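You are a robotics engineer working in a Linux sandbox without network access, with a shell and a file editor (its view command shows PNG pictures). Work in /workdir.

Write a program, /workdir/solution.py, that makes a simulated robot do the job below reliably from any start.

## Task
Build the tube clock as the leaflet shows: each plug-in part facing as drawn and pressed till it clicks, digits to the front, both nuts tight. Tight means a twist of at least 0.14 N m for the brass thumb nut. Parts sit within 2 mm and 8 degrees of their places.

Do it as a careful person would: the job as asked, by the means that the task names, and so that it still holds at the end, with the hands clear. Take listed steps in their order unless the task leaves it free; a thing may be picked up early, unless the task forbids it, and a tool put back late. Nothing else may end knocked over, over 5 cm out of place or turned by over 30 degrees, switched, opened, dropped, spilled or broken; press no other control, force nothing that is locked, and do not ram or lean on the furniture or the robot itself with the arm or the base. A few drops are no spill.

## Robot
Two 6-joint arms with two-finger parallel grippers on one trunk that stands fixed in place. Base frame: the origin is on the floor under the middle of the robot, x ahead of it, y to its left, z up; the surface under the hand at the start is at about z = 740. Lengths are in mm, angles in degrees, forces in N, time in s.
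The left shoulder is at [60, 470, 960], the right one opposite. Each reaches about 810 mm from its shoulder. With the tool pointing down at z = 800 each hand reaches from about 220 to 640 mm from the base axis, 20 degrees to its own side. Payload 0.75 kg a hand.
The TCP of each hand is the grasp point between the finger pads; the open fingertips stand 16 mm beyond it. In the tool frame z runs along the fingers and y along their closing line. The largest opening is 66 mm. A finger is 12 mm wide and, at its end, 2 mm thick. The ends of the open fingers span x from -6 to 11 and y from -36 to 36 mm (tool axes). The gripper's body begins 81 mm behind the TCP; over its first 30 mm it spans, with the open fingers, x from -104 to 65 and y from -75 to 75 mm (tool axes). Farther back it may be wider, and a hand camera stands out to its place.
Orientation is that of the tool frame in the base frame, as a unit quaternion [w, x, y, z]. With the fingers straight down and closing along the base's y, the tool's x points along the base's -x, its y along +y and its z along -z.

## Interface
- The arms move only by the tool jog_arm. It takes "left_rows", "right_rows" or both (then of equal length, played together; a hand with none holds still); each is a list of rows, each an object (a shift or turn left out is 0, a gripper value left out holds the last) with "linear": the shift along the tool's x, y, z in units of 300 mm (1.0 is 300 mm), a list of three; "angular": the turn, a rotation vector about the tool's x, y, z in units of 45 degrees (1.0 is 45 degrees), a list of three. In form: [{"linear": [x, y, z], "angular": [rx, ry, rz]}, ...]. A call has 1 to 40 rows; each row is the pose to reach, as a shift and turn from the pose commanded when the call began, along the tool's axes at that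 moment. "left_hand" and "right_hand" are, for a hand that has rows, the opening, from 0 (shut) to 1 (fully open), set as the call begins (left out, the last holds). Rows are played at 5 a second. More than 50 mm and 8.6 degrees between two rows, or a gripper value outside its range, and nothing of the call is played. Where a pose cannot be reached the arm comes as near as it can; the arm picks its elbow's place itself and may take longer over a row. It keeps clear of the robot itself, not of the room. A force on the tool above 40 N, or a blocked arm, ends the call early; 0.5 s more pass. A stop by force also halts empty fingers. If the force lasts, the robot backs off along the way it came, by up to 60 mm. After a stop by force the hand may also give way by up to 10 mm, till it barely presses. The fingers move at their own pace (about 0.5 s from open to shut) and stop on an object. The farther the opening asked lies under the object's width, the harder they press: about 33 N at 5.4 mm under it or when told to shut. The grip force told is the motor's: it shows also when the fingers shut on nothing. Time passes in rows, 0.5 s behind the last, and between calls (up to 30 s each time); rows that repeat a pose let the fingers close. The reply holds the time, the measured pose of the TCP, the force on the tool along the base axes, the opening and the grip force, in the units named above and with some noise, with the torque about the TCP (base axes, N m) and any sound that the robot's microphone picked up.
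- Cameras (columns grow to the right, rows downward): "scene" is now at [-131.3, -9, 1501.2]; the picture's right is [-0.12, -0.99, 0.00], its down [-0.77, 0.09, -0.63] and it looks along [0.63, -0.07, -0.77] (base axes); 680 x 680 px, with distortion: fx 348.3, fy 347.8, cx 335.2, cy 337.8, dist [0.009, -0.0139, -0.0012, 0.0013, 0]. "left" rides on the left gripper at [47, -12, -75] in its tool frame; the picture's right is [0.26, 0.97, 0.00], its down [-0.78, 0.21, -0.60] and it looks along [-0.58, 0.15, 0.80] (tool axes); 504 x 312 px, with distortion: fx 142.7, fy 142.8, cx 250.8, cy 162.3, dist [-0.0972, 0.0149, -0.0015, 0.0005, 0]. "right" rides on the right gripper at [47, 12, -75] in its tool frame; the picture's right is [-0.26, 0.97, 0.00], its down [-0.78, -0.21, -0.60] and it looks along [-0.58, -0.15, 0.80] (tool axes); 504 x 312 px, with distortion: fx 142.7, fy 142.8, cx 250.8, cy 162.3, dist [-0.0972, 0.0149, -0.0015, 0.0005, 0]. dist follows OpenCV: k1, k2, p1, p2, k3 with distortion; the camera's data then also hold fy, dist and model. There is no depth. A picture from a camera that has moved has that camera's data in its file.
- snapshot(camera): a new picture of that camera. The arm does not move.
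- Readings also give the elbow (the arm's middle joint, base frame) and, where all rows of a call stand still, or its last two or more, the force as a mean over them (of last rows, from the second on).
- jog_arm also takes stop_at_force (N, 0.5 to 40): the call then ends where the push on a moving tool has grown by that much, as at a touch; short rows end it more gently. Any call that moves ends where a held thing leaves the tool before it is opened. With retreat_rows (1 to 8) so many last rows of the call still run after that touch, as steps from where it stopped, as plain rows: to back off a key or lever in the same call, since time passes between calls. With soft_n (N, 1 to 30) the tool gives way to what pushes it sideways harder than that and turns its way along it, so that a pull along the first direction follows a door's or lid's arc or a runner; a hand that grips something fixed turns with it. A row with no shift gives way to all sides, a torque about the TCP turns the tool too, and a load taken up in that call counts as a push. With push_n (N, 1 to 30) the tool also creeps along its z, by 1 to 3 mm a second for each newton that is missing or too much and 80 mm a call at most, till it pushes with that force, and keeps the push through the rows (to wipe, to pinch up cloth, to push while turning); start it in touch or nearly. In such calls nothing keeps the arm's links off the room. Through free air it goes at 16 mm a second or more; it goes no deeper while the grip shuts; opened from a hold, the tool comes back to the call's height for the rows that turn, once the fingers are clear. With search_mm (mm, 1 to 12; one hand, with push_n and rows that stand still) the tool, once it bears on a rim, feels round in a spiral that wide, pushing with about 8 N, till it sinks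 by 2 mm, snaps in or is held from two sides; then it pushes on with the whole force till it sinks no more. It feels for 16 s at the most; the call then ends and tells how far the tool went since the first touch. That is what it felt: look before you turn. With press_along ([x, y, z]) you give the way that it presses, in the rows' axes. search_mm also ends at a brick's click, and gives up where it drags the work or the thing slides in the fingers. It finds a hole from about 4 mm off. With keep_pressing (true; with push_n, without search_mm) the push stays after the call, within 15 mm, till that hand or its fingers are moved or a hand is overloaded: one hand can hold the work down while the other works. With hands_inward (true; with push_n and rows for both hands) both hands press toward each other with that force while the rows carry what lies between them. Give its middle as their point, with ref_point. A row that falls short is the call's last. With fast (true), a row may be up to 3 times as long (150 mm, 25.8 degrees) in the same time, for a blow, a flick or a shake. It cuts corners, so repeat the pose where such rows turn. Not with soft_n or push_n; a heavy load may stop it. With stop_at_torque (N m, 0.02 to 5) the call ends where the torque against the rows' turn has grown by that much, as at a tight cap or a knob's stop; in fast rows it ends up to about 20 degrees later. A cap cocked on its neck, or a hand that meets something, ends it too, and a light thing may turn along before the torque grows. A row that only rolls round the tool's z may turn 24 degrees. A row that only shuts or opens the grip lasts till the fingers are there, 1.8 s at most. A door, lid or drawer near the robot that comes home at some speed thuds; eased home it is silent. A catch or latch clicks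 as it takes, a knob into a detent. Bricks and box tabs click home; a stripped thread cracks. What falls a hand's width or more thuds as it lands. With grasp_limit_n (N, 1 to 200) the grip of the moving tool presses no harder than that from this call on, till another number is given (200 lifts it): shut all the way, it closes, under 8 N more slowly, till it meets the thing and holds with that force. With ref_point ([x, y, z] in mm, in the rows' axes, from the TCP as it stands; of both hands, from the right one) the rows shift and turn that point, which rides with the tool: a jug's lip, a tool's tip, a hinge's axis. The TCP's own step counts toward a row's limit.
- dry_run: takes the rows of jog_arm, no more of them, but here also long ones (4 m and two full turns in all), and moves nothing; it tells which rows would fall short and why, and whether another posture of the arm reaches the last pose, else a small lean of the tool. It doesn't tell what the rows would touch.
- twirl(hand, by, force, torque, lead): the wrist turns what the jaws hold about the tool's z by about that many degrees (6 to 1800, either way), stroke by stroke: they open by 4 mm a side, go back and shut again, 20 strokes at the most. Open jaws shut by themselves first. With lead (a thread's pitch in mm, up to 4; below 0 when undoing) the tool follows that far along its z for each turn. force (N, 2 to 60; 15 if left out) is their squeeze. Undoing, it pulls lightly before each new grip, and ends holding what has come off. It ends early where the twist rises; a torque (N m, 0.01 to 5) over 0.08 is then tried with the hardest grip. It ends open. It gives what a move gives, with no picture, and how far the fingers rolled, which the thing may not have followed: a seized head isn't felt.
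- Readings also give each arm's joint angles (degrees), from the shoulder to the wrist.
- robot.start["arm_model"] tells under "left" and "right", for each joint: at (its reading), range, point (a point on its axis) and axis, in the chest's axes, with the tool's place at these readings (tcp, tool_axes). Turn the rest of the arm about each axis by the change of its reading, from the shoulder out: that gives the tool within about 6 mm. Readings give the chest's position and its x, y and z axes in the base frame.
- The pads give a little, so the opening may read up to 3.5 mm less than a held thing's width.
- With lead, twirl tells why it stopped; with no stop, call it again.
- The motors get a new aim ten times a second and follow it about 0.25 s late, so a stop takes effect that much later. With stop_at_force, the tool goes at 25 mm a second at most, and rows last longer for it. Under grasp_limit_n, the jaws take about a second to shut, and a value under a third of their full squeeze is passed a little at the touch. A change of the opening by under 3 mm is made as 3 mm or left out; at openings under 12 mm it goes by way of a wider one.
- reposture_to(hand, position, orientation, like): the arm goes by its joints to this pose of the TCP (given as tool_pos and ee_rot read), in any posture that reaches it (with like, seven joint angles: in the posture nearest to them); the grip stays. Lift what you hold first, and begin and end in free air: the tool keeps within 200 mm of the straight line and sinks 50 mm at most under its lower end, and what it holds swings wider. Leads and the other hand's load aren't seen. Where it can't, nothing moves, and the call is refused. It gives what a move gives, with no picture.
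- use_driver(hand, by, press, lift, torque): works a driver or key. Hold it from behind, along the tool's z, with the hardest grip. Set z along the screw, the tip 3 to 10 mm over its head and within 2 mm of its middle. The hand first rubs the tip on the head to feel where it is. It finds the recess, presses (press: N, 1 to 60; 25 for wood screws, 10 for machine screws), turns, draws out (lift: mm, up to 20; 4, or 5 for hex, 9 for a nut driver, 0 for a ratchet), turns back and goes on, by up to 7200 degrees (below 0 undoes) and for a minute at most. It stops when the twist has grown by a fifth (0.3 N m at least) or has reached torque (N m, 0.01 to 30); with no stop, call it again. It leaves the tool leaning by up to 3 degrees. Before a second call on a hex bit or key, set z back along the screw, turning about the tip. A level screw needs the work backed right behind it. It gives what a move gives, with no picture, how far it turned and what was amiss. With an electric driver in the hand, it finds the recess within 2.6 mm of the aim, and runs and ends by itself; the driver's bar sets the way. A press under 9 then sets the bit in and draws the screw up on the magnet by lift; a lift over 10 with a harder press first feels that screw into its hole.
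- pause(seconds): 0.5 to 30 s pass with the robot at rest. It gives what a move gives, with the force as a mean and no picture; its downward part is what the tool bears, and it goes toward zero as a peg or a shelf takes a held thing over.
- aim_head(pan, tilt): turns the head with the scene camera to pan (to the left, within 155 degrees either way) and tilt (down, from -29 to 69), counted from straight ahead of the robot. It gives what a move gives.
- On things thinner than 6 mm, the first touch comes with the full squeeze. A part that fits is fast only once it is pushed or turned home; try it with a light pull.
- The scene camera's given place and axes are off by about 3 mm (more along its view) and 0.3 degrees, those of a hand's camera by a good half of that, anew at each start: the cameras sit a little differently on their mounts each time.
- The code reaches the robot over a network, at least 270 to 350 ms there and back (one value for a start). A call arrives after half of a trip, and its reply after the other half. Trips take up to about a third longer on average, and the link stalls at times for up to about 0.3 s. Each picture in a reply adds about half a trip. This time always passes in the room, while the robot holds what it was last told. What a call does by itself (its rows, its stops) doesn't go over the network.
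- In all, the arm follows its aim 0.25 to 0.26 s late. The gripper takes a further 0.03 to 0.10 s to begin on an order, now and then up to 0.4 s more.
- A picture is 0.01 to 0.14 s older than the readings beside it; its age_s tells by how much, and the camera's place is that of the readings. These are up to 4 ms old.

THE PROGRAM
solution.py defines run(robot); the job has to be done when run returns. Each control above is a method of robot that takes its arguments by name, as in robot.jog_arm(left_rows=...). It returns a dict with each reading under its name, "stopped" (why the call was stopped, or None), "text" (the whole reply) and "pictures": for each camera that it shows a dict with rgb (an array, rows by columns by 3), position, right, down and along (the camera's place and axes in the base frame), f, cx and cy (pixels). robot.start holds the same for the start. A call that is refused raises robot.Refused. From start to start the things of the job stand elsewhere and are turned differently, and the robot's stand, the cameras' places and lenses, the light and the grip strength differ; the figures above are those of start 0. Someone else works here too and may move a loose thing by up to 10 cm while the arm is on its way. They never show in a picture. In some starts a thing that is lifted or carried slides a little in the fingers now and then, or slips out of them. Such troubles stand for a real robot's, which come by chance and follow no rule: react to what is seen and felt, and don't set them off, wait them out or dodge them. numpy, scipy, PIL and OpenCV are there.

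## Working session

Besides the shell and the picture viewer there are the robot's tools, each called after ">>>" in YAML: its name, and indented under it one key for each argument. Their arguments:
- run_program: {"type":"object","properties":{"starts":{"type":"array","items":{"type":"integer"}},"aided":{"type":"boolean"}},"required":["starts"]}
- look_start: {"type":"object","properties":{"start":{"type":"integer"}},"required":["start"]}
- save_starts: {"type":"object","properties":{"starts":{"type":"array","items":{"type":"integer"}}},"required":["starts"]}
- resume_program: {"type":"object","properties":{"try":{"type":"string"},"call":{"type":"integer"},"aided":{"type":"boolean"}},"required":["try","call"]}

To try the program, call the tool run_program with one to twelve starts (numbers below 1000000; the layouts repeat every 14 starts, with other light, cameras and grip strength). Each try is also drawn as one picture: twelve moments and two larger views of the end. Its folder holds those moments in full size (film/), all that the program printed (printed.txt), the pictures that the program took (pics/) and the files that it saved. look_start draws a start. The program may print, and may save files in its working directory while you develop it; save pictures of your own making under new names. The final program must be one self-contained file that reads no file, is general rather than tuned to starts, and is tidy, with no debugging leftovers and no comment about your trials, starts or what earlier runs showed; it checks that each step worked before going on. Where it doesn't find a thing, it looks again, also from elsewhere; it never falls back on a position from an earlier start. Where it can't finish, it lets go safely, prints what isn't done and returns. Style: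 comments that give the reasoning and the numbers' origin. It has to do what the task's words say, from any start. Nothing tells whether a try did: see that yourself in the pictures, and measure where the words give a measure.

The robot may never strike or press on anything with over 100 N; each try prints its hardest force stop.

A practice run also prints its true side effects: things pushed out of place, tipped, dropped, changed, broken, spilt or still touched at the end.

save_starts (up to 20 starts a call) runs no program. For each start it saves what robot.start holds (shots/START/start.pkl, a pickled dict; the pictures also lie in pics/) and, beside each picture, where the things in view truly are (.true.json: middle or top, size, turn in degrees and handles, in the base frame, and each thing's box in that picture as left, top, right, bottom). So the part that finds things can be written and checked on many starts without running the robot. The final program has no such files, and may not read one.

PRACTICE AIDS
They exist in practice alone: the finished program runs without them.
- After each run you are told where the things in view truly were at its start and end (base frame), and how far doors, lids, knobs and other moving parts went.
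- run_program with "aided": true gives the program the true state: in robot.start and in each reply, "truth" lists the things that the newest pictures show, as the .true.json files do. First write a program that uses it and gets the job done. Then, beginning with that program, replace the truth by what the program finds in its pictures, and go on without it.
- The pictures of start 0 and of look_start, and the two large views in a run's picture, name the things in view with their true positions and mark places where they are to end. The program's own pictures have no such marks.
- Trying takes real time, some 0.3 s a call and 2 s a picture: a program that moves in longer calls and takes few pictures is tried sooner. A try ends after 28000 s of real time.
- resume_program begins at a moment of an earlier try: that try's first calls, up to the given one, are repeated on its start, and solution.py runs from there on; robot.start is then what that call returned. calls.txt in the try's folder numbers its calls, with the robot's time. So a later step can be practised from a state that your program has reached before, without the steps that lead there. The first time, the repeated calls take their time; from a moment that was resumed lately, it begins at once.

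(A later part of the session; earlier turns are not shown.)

```bash
cd /workdir; cat src/30_things.py src/40_look.py
```

```text
PAINTS = {
    "walnut": (105, 72, 55), "board": (58, 82, 62), "ring": (235, 230, 220), "ring wall": (150, 160, 150),
    "black": (38, 38, 40), "red": (165, 55, 45), "blue": (50, 80, 165), "yellow": (235, 200, 50),
    "silver": (205, 205, 205), "brass": (185, 145, 50), "gold": (205, 165, 70), "pads": (85, 100, 62),
    "hole": (15, 15, 15), "beech": (215, 180, 130), "navy": (30, 35, 80), "white": (235, 235, 235),
    "lead": (220, 215, 205), "legs": (110, 110, 110), "print": (90, 90, 90), "grey": (60, 60, 62),
    "walnut rim": (105, 72, 55), "orange": (190, 105, 50), "mica": (200, 190, 175),
    "stripe": (230, 220, 200), "screen": (50, 48, 52), "disc": (130, 125, 115), "copper": (190, 105, 55),
    "glass": (150, 125, 95), "shade": (45, 38, 28), "bore": (120, 90, 55),
}

FINGER = [np.array(points, float) for points in (
    [(0, 0, 17), (9, 0.4, 18), (9.1, 2.5, 16), (16.4, 18, -20), (13, 3, -26), (22, 25, -44),
     (20, 5.5, -69), (-25, 35, -55), (-28, 8.5, -71)],
    [(20, 11.5, -33), (24, 8, -42), (22, 9, -56), (14, 33, -33), (26, 33, -44), (22.5, 28, -56),
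     (-20, 10, -60), (-18, 34, -71)],
    [(-2, 30, -52), (17, 29, -52), (14, 12, -85), (14, 34, -87), (-30, 12, -85), (-30, 45, -85),
     (-27, 10, -55)])]
FINGER_EDGES = [(np.array([(-3.2, 0.84, 10), (-14.0, 3.78, -20)]), (-1, 0)),
                (np.array([(9.94, 4.24, 12), (13.97, 12.92, -8)]), (0, -1))]


TABLE = 740.0
BOARD, SOCKET_RIM, RING_TOP, STUD_TOP = 16.7, 20.2, 24.0, 52.2
RING_Y, ROW_Y, STUD_X, STUD_Y = -14.0, 17.05, 98.0, 4.0
RINGS = (-74.0, -48.0, -13.0, 13.0, 48.0, 74.0)


def base_model():
    solids = [Solid((0, 0, 109.5, 34.55), 1.9, 13.8, "walnut rim", "walnut"),
              Solid((0, 0, 108.6, 33.65), 13.8, 14.4, "walnut", "walnut rim"), Solid((0, 0, 105, 30.8), 14.4, BOARD, "board")]
    for x in RINGS:
        at = (x, RING_Y)
        solids += [Solid((*at, 11.95), RING_TOP - 0.3, RING_TOP, "ring", holes=[(*at, 10.1)]),
                   Solid((*at, 11.95), BOARD, RING_TOP - 0.3, "ring", "ring wall", [(*at, 10.1)], "ring"),
                   Solid((*at, 10.2), BOARD, 22.5, "lead", "ring wall", [(*at, 8.5)]),
                   Solid((*at, 5.8), BOARD, BOARD + 0.1, "pads", holes=[(*at, 4.2)])]
    for x, inside, paint in ((-55, (18.65, 8.45), "black"), (-2, (15.7, 9.65), "red"),
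                             (40, (10.7, 9.65), "blue"), (70, (6.75,), "black")):
        solids.append(Solid((x, ROW_Y, *np.add(inside, 1.6)), BOARD, SOCKET_RIM, paint, holes=[(x, ROW_Y, *inside)]))
    solids += [Solid(mark, BOARD, BOARD + 0.1, paint) for mark, paint in (
        ((-69, ROW_Y, 2.8), "white"), ((-8.9, ROW_Y, 6.2, 6.2), "yellow"), ((37.6, ROW_Y, 6.2), "silver"))]
    for side in (1, -1):
        stud = (side * STUD_X, STUD_Y, 2.1)
        solids += [Solid(stud, BOARD, 43, "brass"), Solid(stud, 43, STUD_TOP, "gold")]
    return solids


BASE = base_model()
CHIP = [Solid((0, 0, 18, 6.7), 1.7, 7.9, "black"), Solid((0, 0, 18, 7.85), 0.2, 5.2, "legs", holes=[(0, 0, 30, 6.65)]),
        Solid((-14.8, 0, 2.55), 7.9, 8, "white"), Solid((3.15, 0, 11.9, 2.3), 7.9, 8, "print")]
RED = [Solid((0, 0, 15, 9), 0, 5, "black"), Solid((0, 0, 15, 9), 5, 6.9, "red"),
       Solid((-7.25, 0, 6.3, 6.45), 6.9, 14.6, "yellow"), Solid((8.1, 0, 4.4), 6.9, 15.7, "navy"),
       Solid((8.1, 0, 3.85), 15.7, 15.8, "silver")]
BLUE = [Solid((0, 0, 10, 9), 0, 5.2, "black"), Solid((0, 0, 10, 9), 5.2, 7, "blue"),
        Solid((-2.55, 0, 6.3), 7, 10.9, "silver"), Solid((7.4, 0, 1.85, 4.8), 7, 9.3, "grey")]
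BUZZER = [Solid((0, 0, 6), 0, 11.9, "black"), Solid((0, 0, 5.5), 11.9, 12, "white")]
SLEEVE = [Solid((0, 0, 7), 0, 19, "grey", "black", [(0, 0, 3.1)], "hole"), Solid((0, 0, 3.2), 0, 3, "hole")]
NUT = [Solid((0, 0, 10.4), 0.4, 12.3, "brass", holes=[(0, 0, 2.6)], inner="hole"), Solid((0, 0, 2.7), 0, 1.5, "hole")]
PLATE = [Solid((0, 0, 108, 29), 0, 2.8, "gold", holes=[(x, RING_Y, 10.5) for x in RINGS]
               + [(side * STUD_X, STUD_Y, 2.55) for side in (1, -1)])]
RESTING_PLATE = PLATE + [Solid((0, 0, 104, 26), -1, -0.1, "shade")] + [
    Solid((side * 74, RING_Y, 6, 12), -1, 0, "beech") for side in (1, -1)]

TUBE = [Solid((0, 0, 8.9), 11, 19.1, "glass", "black"), Solid((0, -8.9, 1.35, 0.2), 11, 18.7, "stripe"),
        Solid((0, 0, 7.7), 23.5, 24.1, "disc"), Solid((0, 2.4, 6.35, 0.4), 25.7, 53.4, "screen"),
        Solid((0, 33.8, 5.05), -2.3, -1.5, "copper", holes=[(0, 33.8, 4.55)], lying=True),
        Solid((0, 44.5, 4.0), -2.3, -1.5, "copper", holes=[(0, 44.5, 3.5)], lying=True),
        Solid((0, 0, 7.6), 54.2, 54.8, "mica")]
LOOSE_TUBE = [Solid((0, 0, 8.9), 0, 11, "black")] + TUBE
TABLE_GREY = 145.0
HOLES = [(x, y) for y in (-26, 26) for x in (-46, 0, 46)]
RACK = [Solid((0, 0, 68, 46), 5, 16, "beech", holes=[(x, y, 9.5) for x, y in HOLES], inner="bore"),
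        Solid((0, 0, 68, 46), 0, 5, "bore", "beech")]
TUBE_SKETCH = [TUBE[0], Solid((0, 0, 5), 24, 54, "screen"), TUBE[-1]]
FULL_RACK = RACK + [solid.moved(x, y, 5) for x, y in HOLES for solid in TUBE_SKETCH]


class Kind:
    """A kind of thing.  size is (half length, half width, height) or (radius, height); it is sought at
    turns step apart, looks the same after period, and lies rest above the table."""

    def __init__(self, name, solids, size, step=360, period=360, rest=0.0, sketch=None):
        self.name, self.solids, self.size, self.rest = name, solids, size, rest
        self.turns, self.sketch = np.arange(0, period, step), sketch or solids
        self.large, self.round = size[0] > 30, step == 360


KINDS = {kind.name: kind for kind in (
    Kind("base", BASE, (110, 35, 17), 6, sketch=BASE[:3] + BASE[3:27:4] + BASE[31:34]),
    Kind("rack", FULL_RACK, (68, 46, 17), 10, 180), Kind("plate", PLATE, (108, 29, 3), 6, rest=12.0, sketch=RESTING_PLATE),
    Kind("chip", CHIP, (18, 8, 8), 18), Kind("red module", RED, (15, 9, 16), 20),
    Kind("blue module", BLUE, (10, 9, 11), 30), Kind("buzzer", BUZZER, (6, 12)), Kind("sleeve", SLEEVE, (7, 19)),
    Kind("nut", NUT, (10.5, 13)), Kind("tube", LOOSE_TUBE, (9.5, 67), 15))}

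# Heights above the table of a seated part's foot, of the sockets' rims and of the studs' tops, as felt.
SEATED, RIM, STUD = 18.0, 22.0, 49.0
PLATE_SEAT, NUT_SEAT, NUT_LOOSE = 37.0, 40.0, 44.3
# The leaflet's steps in their order: what goes on, and its places on the base.
STEPS = [("chip", [(-55, ROW_Y, SEATED)]), ("red module", [(-2, ROW_Y, SEATED)]),
         ("blue module", [(40, ROW_Y, SEATED)]), ("buzzer", [(70, ROW_Y, SEATED)]),
         ("sleeve", [(side * STUD_X, STUD_Y, SEATED) for side in (-1, 1)]), ("plate", [(0, 0, PLATE_SEAT)]),
         ("nut", [(side * STUD_X, STUD_Y, NUT_SEAT) for side in (-1, 1)]),
         ("tube", [(x, RING_Y, SEATED) for x in RINGS])]
PLUGS = [name for name, _ in STEPS[:4]]

def finger_points(points, opening, sign):
    return (points + (0, opening / 2, 0)) * (1, sign, 1)


def finger_mask(lens, mount, opening):
    """The pixels of a hand's picture that its own fingers and body fill."""
    mask = np.zeros((lens.height, lens.width), np.uint8)
    steps = np.linspace(0, 1, 6, endpoint=False)[:, None]
    for piece in FINGER:
        for sign in (1, -1):
            points = carry(inv(mount), finger_points(piece, opening, sign))
            points[:, 2] = np.maximum(points[:, 2], 2)
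            flat = (points[:, :2] / points[:, 2:]).astype(np.float32)
            hull = points[cv2.convexHull(flat, returnPoints=False)[:, 0]][:, None]
            rim = (hull * (1 - steps) + np.roll(hull, -1, 0) * steps).reshape(-1, 3)
            cv2.fillPoly(mask, [np.round(lens.pixels(rim) * 8).astype(np.int32)], 1, shift=3)
    mask[int(0.86 * lens.height):] = 1
    return grow(mask, 2)


def stencil(shot, solids, frame, soft):
    """The model as this picture would show it under even light: its window, its cover and its colours."""
    seen = inv(shot.camera) @ frame
    left, top, right, bottom = window = shot.lens.window(carry(seen, corners_of(solids)), 5)
    if min(right - left, bottom - top) < 6:
        return window, np.zeros((1, 1), np.float32), None
    label, _, faces = draw(solids, seen, shot.lens, window)
    colours = np.vstack([np.zeros((1, 3), np.float32), nominal(faces)])[label].mean(0)
    return window, (label > 0).mean(0, dtype=np.float32), blur(colours, np.hypot(soft, shot.lens.blur))


def sums(image, window, reach, weights):
    """The sum of the picture times the weights, for each shift of the window by up to reach rows and columns."""
    rows, columns = np.broadcast_to(np.ceil(reach).astype(int), 2)
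    left, top, right, bottom = np.add(window, (-columns, -rows, columns, rows))
    height, width = image.shape[:2]
    part = cv2.copyMakeBorder(image[max(top, 0):bottom, max(left, 0):right], max(-top, 0), max(bottom - height, 0),
                              max(-left, 0), max(right - width, 0), cv2.BORDER_CONSTANT)
    return cv2.matchTemplate(part, weights.astype(np.float32), cv2.TM_CCORR)


def best_shift(shot, frame, window, body, scores):
    """The best score, and the pose moved on its own level to where that was."""
    row, column = np.subtract(np.unravel_index(scores.argmax(), scores.shape), np.floor_divide(scores.shape, 2))
    rows, columns = np.nonzero(body)
    middle = np.array([window[0] + columns.mean(), window[1] + rows.mean()])
    before, after = shot.on_level([middle, middle + (column, row)], frame[2, 3] + 8)
    return float(scores.max()), shifted(frame, after - before)


def slide(shot, solids, frame, reach, soft=1.0):
    """Finds a large thing by the pattern within its outline, up to reach pixels from frame."""
    window, body, colours = stencil(shot, solids, frame, soft)
    if body.sum() < 8:
        return 0.0, frame
    drawn = colours + (1 - blur(body, np.hypot(soft, shot.lens.blur)))[..., None] * shot.usual_colour(window)
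    drawn = (drawn - Match.spread(drawn, body, 4 + soft)) * body[..., None]
    image, energy = shot.detail(soft)
    scale = np.sqrt((sums(energy, window, reach, body) + 20 * body.sum()) * (drawn ** 2).sum() + 1e-6)
    return best_shift(shot, frame, window, body, sums(image, window, reach, drawn) / scale)


def spot(shot, solids, frame, reach, soft=0.6):
    """Finds a small thing by how it stands out from the table, up to reach pixels from frame.

    The score is the share of the contrast there that the model explains in its own colours.
    """
    window, body, colours = stencil(shot, solids, frame, soft)
    if body.sum() < 4:
        return 0.0, frame
    body = blur(body, np.hypot(soft, shot.lens.blur))
    near = np.minimum(8 * blur(body, 2.0), 1)
    free, ground, contrast, products = shot.contrast(np.sqrt(body.sum()), soft)

    def total(image, weights):
        return sums(image, window, reach, weights)

    # With the picture as ground * (1 - body) + gain * colours, all terms of the squared error are sums.
    energy = total(products[0], near)
    bare = energy + 2 * total(products[1], body) + total(products[2], body ** 2)
    overlap = total(contrast, colours) + total(ground, colours * body[..., None])
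    own = total(free, (colours ** 2).sum(-1)) + 1e-3
    light = total(ground, np.dstack([near / 3] * 3)) / (total(free, near) + 1e-3) / TABLE_GREY
    gain = np.clip(overlap / own, 0.7 * light, 1.4 * light)
    error = bare - 2 * gain * overlap + gain ** 2 * own
    return best_shift(shot, frame, window, body > 0.1, (energy - error) / (energy + 40 * near.sum()))


def from_above(shot, middle, span, grain):
    """A part of the table as a camera in the same place would show it looking straight down, grain mm to the pixel."""
    eye, corner = shot.camera[:3, 3], middle[:2] + span
    size = np.ceil(2 * np.asarray(span) / grain).astype(int)
    lens = Lens({"rgb": np.empty(size), "f": (eye[2] - TABLE) / grain,
                 "cx": (corner[1] - eye[1]) / grain, "cy": (corner[0] - eye[0]) / grain})
    camera = pose(eye, np.array([-Y, -X, -Z]).T)
    at = shot.pixels(carry(camera, np.dstack([lens.flat, np.ones(size)]))).astype(np.float32)
    hidden = cv2.remap(shot.hidden.astype(np.uint8), at, None, cv2.INTER_NEAREST, borderValue=1) > 0
    return Shot(cv2.remap(blur(shot.image, 0.7), at, None, cv2.INTER_LINEAR), lens, camera, hidden)


def specks(shot, middle, span, count=45):
    """Places on the table within span of middle where something small stands out, the plainest first."""
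    size = 18 * shot.lens.focus[0] / norm(middle - shot.camera[:3, 3])
    strength = blur(np.linalg.norm(shot.contrast(size, 0.6)[2], axis=-1), size / 4)
    rows, columns = np.nonzero((strength == cv2.dilate(strength, np.ones((5, 5)))) & (strength > 7))
    order = np.argsort(-strength[rows, columns])
    places = shot.on_level(np.c_[columns, rows][order], TABLE + 6) - Z * 6
    ahead = carry(inv(shot.camera), places)[:, 2] > 0
    return places[ahead & (np.abs(places - middle)[:, :2] < span).all(1)][:count]


def search(shot, kind, middle, span, count=4, sketch=None):
    """The likeliest poses of a kind of thing within span (x and y) of middle, at any turn, as (score, pose)."""
    found, sketch = [], sketch or kind.sketch
    if kind.large:
        # Tall things lean away from the camera, so the model is drawn anew for each 320 mm of the table's width.
        above = from_above(shot, middle, np.add(span, 120), 3.5)
        strips = int(span[1] / 160) + 1
        for y in middle[1] + span[1] * ((2 * np.arange(strips) + 1) / strips - 1):
            reach = np.array([span[0], span[1] / strips]) / 3.5
            found += [slide(above, sketch, level(middle[0], y, TABLE + kind.rest, yaw), reach) for yaw in kind.turns]
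    else:
        for place in specks(shot, middle, span):
            reach = 10 * shot.lens.focus[0] / norm(place - shot.camera[:3, 3])
            found += [spot(shot, sketch, level(*place, yaw), reach) for yaw in kind.turns]
    best = []
    for score, frame in sorted(found, key=lambda entry: -entry[0]):
        if len(best) < count and all(norm(frame[:2, 3] - other[:2, 3]) > max(14, kind.size[-2])
                                     or (kind.large and frame[:2, 0] @ other[:2, 0] < 0) for _, other in best):
            best.append((score, frame))
    return best


def find_mount(lens, grey, mount):
    """Shifts a camera's mount until the open fingers' straight edges fall where the picture shows them."""
    grey, given = blur(grey, 0.7), mount
    for reach in (7, 4, 2.5):
        steps, rows, misses = np.arange(-reach, reach, 0.1), [np.eye(3) * 0.2], [0.2 * gap(given, mount)[:3]]
        for (tip, root), outside in FINGER_EDGES:
            for sign in (1, -1):
                points = finger_points(np.linspace(tip, root, 14), WIDEST, sign)
                at, *others = (lens.pixels(carry(inv(shifted(mount, by)), points)) for by in (0 * X, X, Y, Z))
                across = (at[-1] - at[0])[::-1] * (1, -1) / norm(at[-1] - at[0])
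                across *= np.sign(across @ (np.multiply(outside, (sign, 1))))
                spots = at[:, None] + steps[:, None] * across
                beyond, before = (map_coordinates(grey, (spots + k * across).T[::-1]).T for k in (0.7, -0.7))
                rise = beyond - before
                found = (rise.max(1) > 8) & (rise.argmax(1) % (len(steps) - 1) > 0)
                if found.sum() > 5:
                    for half in np.array_split(np.flatnonzero(found), 2):
                        rows.append([[(other - at)[half].mean(0) @ across for other in others]])
                        misses.append([np.median(steps[rise.argmax(1)[half]])])
        mount = shifted(mount, np.linalg.lstsq(np.vstack(rows), np.concatenate(misses), rcond=None)[0])
    return mount
```

```bash
cd /workdir; cat src/50_arm.py src/55_room.py src/60_calib.py
```

```text
# ----------------------------------------------------------------------------
# The arms.
# ----------------------------------------------------------------------------

# Link lengths as robot.start["arm_model"] gives them.
UPPER_ARM, FOREARM, HAND = np.array([59.55, 0.0, 300.0]), 300.0, 199.7
TOOL_DOWN = np.diag([-1.0, 1.0, -1.0])
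WIDEST = 66.0
# The joints' ranges from the same model, less a few degrees; the wrist is kept bent, off its singular line.
LOWEST, HIGHEST = np.array([-120.0, -60, 14, -110, 6, -170]), np.array([120.0, 68, 150, 110, 122, 170])
# Friction: a joint stays put until its order leads by SLACK degrees, and then stops within SCATTER.
SLACK = np.array([0.11, 0.8, 0.32, 0.2, 0.12, 0.12])
SCATTER = np.array([0.06, 0.07, 0.11, 0.1, 0.14, 0.14])
# N m for each degree by which an order leads its joint, from force readings against a fixed stop.
STIFFNESS = np.array([1.6, 4.6, 4.0, 1.0, 2.1, 0.25])


def quaternion_axes(quaternion):
    w, x, y, z = quaternion
    return Rotation.from_quat([x, y, z, w]).as_matrix()


def heading_vector(heading):
    return turn(Z * heading)[:, 0]


def heading_of(vector):
    return float(np.degrees(np.arctan2(vector[1], vector[0])))


def pointing(heading, lean=0.0, toward=None):
    """Tool axes with the camera on the near side as one looks along heading, and the fingers
    leaning from straight down toward that heading or another one."""
    way = heading_vector(heading if toward is None else toward)
    return turn(np.cross(way, Z) * lean) @ turn(Z * heading) @ TOOL_DOWN


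def camera_pose(picture):
    left, _, right = np.linalg.svd(np.stack([picture["right"], picture["down"], picture["along"]], 1))
    return pose(picture["position"], left @ right)


class Kinematics:
    """An arm's six joints, counted about the base's z or y when all stand at 0."""

    def __init__(self, shoulder):
        self.shoulder = np.asarray(shoulder, float)

    def chain(self, joints):
        """The tool's pose and its Jacobian (mm and degrees for a degree)."""
        axes, place, lines = np.eye(3), self.shoulder, []
        for angle, axis, link in zip(joints, (Z, Y, Y, Z, Y, Z), (0 * Z, UPPER_ARM, FOREARM * Z, 0 * Z, 0 * Z, HAND * Z)):
            lines.append((axes @ axis, place))
            axes = axes @ turn(axis * angle)
            place = place + axes @ link
        directions, points = np.array(lines).transpose(1, 0, 2)
        return pose(place, axes), np.c_[np.radians(np.cross(directions, place - points)), directions].T

    def forward(self, joints):
        return self.chain(joints)[0]

    def inverse(self, tool):
        """The joints for a pose with the elbow up and the wrist bent down, or None beyond reach."""
        wrist = tool[:3, 3] - HAND * tool[:3, 2] - self.shoulder
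        out, far, upper = np.hypot(*wrist[:2]), norm(wrist), norm(UPPER_ARM)
        cosine = (upper ** 2 + far ** 2 - FOREARM ** 2) / (2 * upper * far)
        if abs(cosine) >= 1:
            return None
        waist = np.degrees(np.arctan2(wrist[1], wrist[0]))
        first = np.arctan2(out, wrist[2]) - np.arccos(cosine)
        second = np.degrees(np.arctan2(out - upper * np.sin(first), wrist[2] - upper * np.cos(first)))
        shoulder = np.degrees(first - np.arctan2(UPPER_ARM[0], UPPER_ARM[2]))
        rest = (turn(Z * waist) @ turn(Y * second)).T @ tool[:3, :3]
        roll, bend, spin = np.degrees([np.arctan2(rest[1, 2], rest[0, 2]), np.arccos(np.clip(rest[2, 2], -1, 1)),
                                       np.arctan2(rest[2, 1], -rest[2, 0])])
        return np.array([waist, shoulder, second - shoulder, roll, bend, spin])


class Arm(Kinematics):
    """An arm with its camera.  Poses are those of the real fingers, not the ones that the motors tell."""

    def __init__(self, link, side):
        start = link.robot.start
        super().__init__(np.add(start["chest position"], start["arm_model"][side]["point"][1]))
        self.link, self.side = link, side
        self.signs = np.ones(6) if side == "right" else np.array([-1.0, 1, 1, -1, 1, -1])
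        self.offsets, self.stand, self.bend = np.zeros(6), np.zeros(3), np.eye(4)
        self.read(start)
        self.order = self.joints.copy()
        self.sag, self.slack = np.zeros(6), SLACK.copy()
        self.unsure = np.array([np.diag([0.3, 0.2 * slack]) ** 2 for slack in SLACK])
        self.lens = Lens(start["pictures"][side])
        self.told_mount = inv(self.forward(self.joints)) @ camera_pose(start["pictures"][side])
        self.mount = self.told_mount.copy()
        self.brightest = np.zeros((self.lens.height, self.lens.width), np.float32)
        self.views, self.held, self.parked = [], None, False
        link.arms.append(self)

    def read(self, reply):
        """The joint readings are rounded to 0.1 degrees, a millimetre at the tool; the pose sharpens them."""
        joints = np.delete(reply[self.side + "_joint angles"], 2) * self.signs
        told = pose(reply[self.side + "_tool_pos"], quaternion_axes(reply[self.side + "_ee_rot"]))
        tool, jacobian = self.chain(joints)
        weights = 1 / np.array([0.1, 0.1, 0.1, 0.05, 0.05, 0.05])
        rows = np.vstack([jacobian * weights[:, None], np.eye(6) / 0.04])
        self.joints = joints + np.linalg.lstsq(rows, np.r_[gap(told, tool) * weights, np.zeros(6)], rcond=None)[0]
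        self.force = np.array(reply[self.side + "_wrist_force"], float)
        self.torque = np.array(reply[self.side + "_torque"], float)
        self.opening = float(reply[self.side + "_opening"])

    def tool_at(self, joints):
        return shifted(self.forward(joints + self.offsets), self.stand) @ self.bend

    @property
    def tool(self):
        return self.tool_at(self.joints)

    def solve(self, tool):
        joints = self.inverse(shifted(tool, -self.stand) @ inv(self.bend))
        return None if joints is None else joints - self.offsets

    def leeway(self, tool):
        """By how many degrees the joints stay inside their ranges at this pose; below 0 it is out of reach."""
        joints = self.solve(tool)
        return -90.0 if joints is None else float(np.minimum(joints - LOWEST, HIGHEST - joints).min())

    def outward(self, point):
        return heading_of(point - self.shoulder)

    def play(self, orders, **options):
        """Sends a list of joint orders as rows.  Gives the last reply."""
        steps, last, self.parked = [], self.order, False
        for order in orders:
            step = gap(self.forward(order), self.forward(last))
            count = int(max(norm(step[:3]) / 44, norm(step[3:]) / 7.8)) + 1
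            steps += [last + (order - last) * (k + 1) / count for k in range(count)]
            last = order
        for first in range(0, len(steps), 40):
            part, back = steps[first:first + 40], inv(self.forward(self.order))
            moves = [back @ self.forward(order) for order in part]
            rows = [{"linear": (move[:3, 3] / 300).tolist(), "angular": (turn_of(move) / 45).tolist()} for move in moves]
            reply = self.link.call("jog_arm", **{self.side + "_rows": rows}, **options)
            self.order = part[-1]
            # After a stop, and after a call that pushes, the robot takes the measured pose as its order.
            if reply["stopped"] or "push_n" in options or "out of reach" in reply["text"]:
                self.order = self.joints.copy()
                reply["short"] = True
                break
        return reply

    def follow(self, path, hold=2, free=True, **options):
        """Takes the joints along a path, each led by its slack, and then eases them.

        Only a move through free air tells anything about sag and slack.
        """
        orders, last, way = [], self.joints, np.zeros(6)
        start = self.joints
        for joints in path:
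            moving = np.abs(joints - last) > SCATTER / 2
            way = np.where(moving, np.sign(joints - last), way)
            last = np.where(moving, joints, last)
            orders.append(joints + self.sag + way * self.slack)
        reply = self.play(orders + orders[-1:] * hold + [path[-1] + self.sag], **options)
        if free and "short" not in reply:
            self.learn(path[-1] - self.joints, way, np.abs(path[-1] - start).max())
        return reply

    def learn(self, short, way, travel):
        """A Kalman step for each joint's sag and slack, from how far it fell short."""
        for k in range(6):
            self.unsure[k] += np.diag([0.015 + 0.01 * min(travel, 30), 0.001 * min(travel, 30)]) ** 2
            if way[k]:
                effect = np.array([1.0, way[k]])
                gain = self.unsure[k] @ effect / (effect @ self.unsure[k] @ effect + SCATTER[k] ** 2)
                self.sag[k] += gain[0] * short[k]
                self.slack[k] = np.clip(self.slack[k] + gain[1] * short[k], SLACK[k] / 2, SLACK[k] * 2)
                self.unsure[k] -= np.outer(gain, effect @ self.unsure[k])

    def line(self, target, pace=30.0, first=None):
        """Joint positions along the straight way to a pose."""
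        first = self.joints if first is None else first
        start, goal = self.tool_at(first), self.solve(target)
        spin = goal[5] - first[5]
        step = gap(target @ pose(axes=turn(-Z * spin)), start)
        count = int(max(norm(step[:3]) / pace, norm(step[3:]) / 5, abs(spin) / 6.5)) + 1
        path = []
        for k in range(1, count):
            joints = self.solve(nudged(start, step * k / count) @ pose(axes=turn(Z * spin * k / count)))
            even = first + (goal - first) * k / count
            if joints is None or (np.minimum(joints - LOWEST, HIGHEST - joints)[:5] < 0).any():
                joints = even
            joints[5] = even[5] + wrap(joints[5] - even[5])
            path.append(joints)
        return path + [goal]

    def move(self, *targets, pace=30.0, **options):
        path = [self.joints]
        for target in targets:
            path += self.line(target, pace, path[-1])
        return self.follow(path[1:], **options)

    def settle(self, target, within=0.6, tries=4):
        """Moves to a pose again and again until the readings have the fingers there; height counts half."""
        for _ in range(tries):
            miss = gap(target, self.tool)
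            if norm(miss[:3] * (1, 1, 0.5)) < within and norm(miss[3:]) < 0.7:
                break
            self.move(target, pace=12)

    def lead(self, force, torque=(0, 0, 0)):
        """By how much the orders must lead the joints for the tool to exert this force and torque."""
        jacobian = self.chain(self.joints)[1]
        return (np.degrees(force) @ jacobian[:3] / 1000 + np.asarray(torque) @ jacobian[3:]) / STIFFNESS

    def press(self, force, at=(0, 0, 0), rows=6, **options):
        """Builds up a force at a point of the tool.  A plain order to go down would push sideways too, half as hard."""
        lead = self.lead(force, np.cross(self.tool[:3, :3] @ at, force) / 1000)
        lead += np.clip(lead, -self.slack, self.slack) * 0.7
        start, end = self.order, self.joints + self.sag + lead
        ramp = [start + (end - start) * (k + 1) / rows for k in range(rows)]
        return self.play(ramp + [end] * 3, **options)

    def ease(self):
        """Takes all push off the tool, so that it does not spring aside when it comes free."""
        rest = self.joints + self.sag
        return self.play([(self.order + rest) / 2] + [rest] * 3)

    def grip(self, opening, **options):
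        return self.play([self.order] * 3, **{self.side + "_hand": opening / WIDEST}, **options)

    def look(self):
        picture = self.link.call("snapshot", camera=self.side)["pictures"][self.side]
        # The joints creep; the picture's data tell where they had got to.
        flange, jacobian = self.chain(self.joints)
        self.joints = self.joints + np.linalg.lstsq(
            jacobian, gap(camera_pose(picture) @ inv(self.told_mount), flange), rcond=1e-3)[0]
        if self.opening > WIDEST - 0.5:
            self.brightest = np.maximum(self.brightest, picture["rgb"].mean(2, dtype=np.float32))
        return Shot(picture["rgb"], self.lens, self.tool @ self.mount, finger_mask(self.lens, self.mount, self.opening))


class Link:
    def __init__(self, robot):
        self.robot, self.arms, self.heard = robot, [], ""

    def call(self, name, **arguments):
        reply = getattr(self.robot, name)(**arguments)
        self.heard += str(reply.get("heard") or "")
        if "left_tool_pos" in reply:
            for arm in self.arms:
                arm.read(reply)
        return reply


# ----------------------------------------------------------------------------
# Keeping clear.  The hand is a cloud of points and each thing an upright box.
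# ----------------------------------------------------------------------------


def box_points(low, high, spacing):
    """Points on the faces of a box."""
    lines = [np.linspace(a, b, int((b - a) / spacing) + 2) for a, b in zip(low, high)]
    grid = np.stack(np.meshgrid(*lines), -1).reshape(-1, 3)
    return grid[((grid == low) | (grid == high)).any(1)]


# The body as the robot's description gives it, drawn on to the wrist, and the camera's housing.
BODY_POINTS = np.vstack([box_points((-104, -75, -111), (65, 75, -81), 20), box_points((-50, -50, -230), (65, 50, -111), 30),
                         [(x, y, z) for x, z in ((31, -88), (47, -75), (63, -62), (77, -81)) for y in (-35, -12, 12, 35)]])
# One finger, from its 2 mm end back to the slide: the corners of its section at each depth.
FINGER_POINTS = np.array([(x, y, z) for z in (16, 12, 8, 3, -3, -10, -20, -32, -45, -60)
                          for x in np.linspace(-2 - 0.36 * (16 - z), 10 + 0.2 * (16 - z), 4)
                          for y in (0.1 * (16 - z), 2.5 + 0.44 * (16 - z))])


def hand_points(opening):
    return np.vstack([finger_points(FINGER_POINTS, opening, 1), finger_points(FINGER_POINTS, opening, -1), BODY_POINTS])


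def room_around(points, boxes):
    """The least distance from points to boxes, each the pose of its foot and a size as in Kind."""
    least = np.inf
    for frame, size in boxes:
        at = np.abs(carry(inv(frame), points) - Z * size[-1] / 2)
        out = at - (*size[:2], size[2] / 2) if len(size) == 3 else np.c_[np.hypot(*at.T[:2]) - size[0], at[:, 2] - size[1] / 2]
        least = min(least, (np.linalg.norm(np.maximum(out, 0), axis=1) + np.minimum(out.max(1), 0)).min())
    return float(least)


def raised(arm, tool, by):
    """The pose so much higher, drawn in toward the shoulder as far as the arm's reach asks."""
    for back in range(0, 200, 5):
        higher = shifted(tool, Z * by - heading_vector(arm.outward(tool[:3, 3])) * back)
        if arm.leeway(higher) > 0:
            return higher
    return tool


def travel(arm, target, boxes, load=None, margin=22.0):
    """Takes the hand to a pose by the lowest way that keeps it and its load (points in the tool's frame) clear.

    The margin is twice what the soft joints sag on a long move.
    """
    points = hand_points(arm.opening) if load is None else np.vstack([hand_points(arm.opening), load])

    def room(tool):
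        cloud = carry(tool, points)
        return min(room_around(cloud, boxes), cloud[:, 2].min() - TABLE)

    start, best = arm.tool, None
    lower = min(start[2, 3], target[2, 3])
    for rise in range(0, 281, 20):
        ends = [raised(arm, tool, max(lower + rise - tool[2, 3], 0)) for tool in (start, target)]
        least = min(room(arm.tool_at(joints)) for joints in [arm.solve(ends[0])] + arm.line(ends[1], 20, arm.solve(ends[0]))
                    if joints is not None)
        if best is None or least > best[0] + 1:
            best = least, ends
        if least > margin:
            break
    over_start, over_target = best[1]
    if norm(gap(over_start, start)) > 1:
        reply = arm.move(over_start, over_target)
    else:
        reply = arm.move(over_target)
    if norm(gap(over_target, target)) > 1 and not reply["stopped"]:
        reply = arm.move(target, pace=20)
    return reply


def view_pose(arm, point, distance, spin=0.0, lean=0.0, toward=0.0):
    """A tool pose that has the point in the free upper half of the hand's picture.

    spin and toward count from the line that leads out from the shoulder.  The tool leans out
    farther where the arm would not reach otherwise.
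    """
    out = arm.outward(point)
    sight = np.array([-0.12, -np.sign(arm.mount[1, 3]) * 0.08, 1.0])
    for more in range(0, 60, 4):
        axes = turn(np.cross(heading_vector(out), Z) * more) @ pointing(out + spin, lean, out + toward)
        tool = pose(point - axes @ (sight * distance + arm.mount[:3, 3]), axes)
        if arm.leeway(tool) > 2:
            return tool
    return None


def calibrate(arms, anchors):
    """Finds the joints' zero errors from views of the base, which stands flat on the table.

    Each view is (joints, the base as the camera saw it, its information matrix, the number of the
    place where the base stood).  anchors holds a guess (x, y, yaw) for each place; better ones come back.
    """
    arms = [arm for arm in arms if arm.views]
    count = 14 * len(arms)
    # The robot's description allows for some degrees at the joints, and 6 mm or so in the head camera's guess.
    doubts = np.r_[np.tile([1.5, 1.5, 1.5, 3, 3, 3, 1, 1, 1, 0.2, 0.2, 0.2, 4, 4], len(arms)), np.tile([6, 6, 1], len(anchors))]
    guess = np.r_[np.zeros(count), np.ravel(anchors)]
    floor = np.diag([0.4, 0.4, 0.4, 0.3, 0.3, 0.1]) ** 2
    views = [(arm, joints, seen, np.linalg.inv(np.linalg.cholesky(4 * np.linalg.inv(sure) + floor)), place)
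             for arm in arms for joints, seen, sure, place in arm.views]

    def misses(scaled):
        values = guess + scaled * doubts
        for arm, own in zip(arms, values[:count].reshape(-1, 14)):
            arm.offsets, arm.bend, arm.stand = own[:6], pose(own[6:9], turn(own[9:12])), np.r_[own[12:], 0]
        stood = [level(x, y, TABLE, yaw) for x, y, yaw in values[count:].reshape(-1, 3)]
        return np.concatenate([white @ gap(arm.tool_at(joints) @ arm.mount @ seen, stood[place])
                               for arm, joints, seen, white, place in views] + [scaled])

    scaled = least_squares(misses, np.zeros(len(guess)), loss="soft_l1", f_scale=2, max_nfev=15).x
    misses(scaled)
    return (guess + scaled * doubts)[count:].reshape(-1, 3)


def find_blur(shot, solids, frame):
    """Cameras differ in sharpness; this keeps the blur with which the drawing fits best."""
    scores = {}
    for shot.lens.blur in (0.45, 0.55, 0.65, 0.8, 1.0, 1.25):
        match = Match(shot, solids, frame)
        scores[shot.lens.blur] = ((match.image - match.drawn) ** 2 * match.weight[..., None]).sum() / match.weight.sum()
    shot.lens.blur = min(scores, key=scores.get)
```

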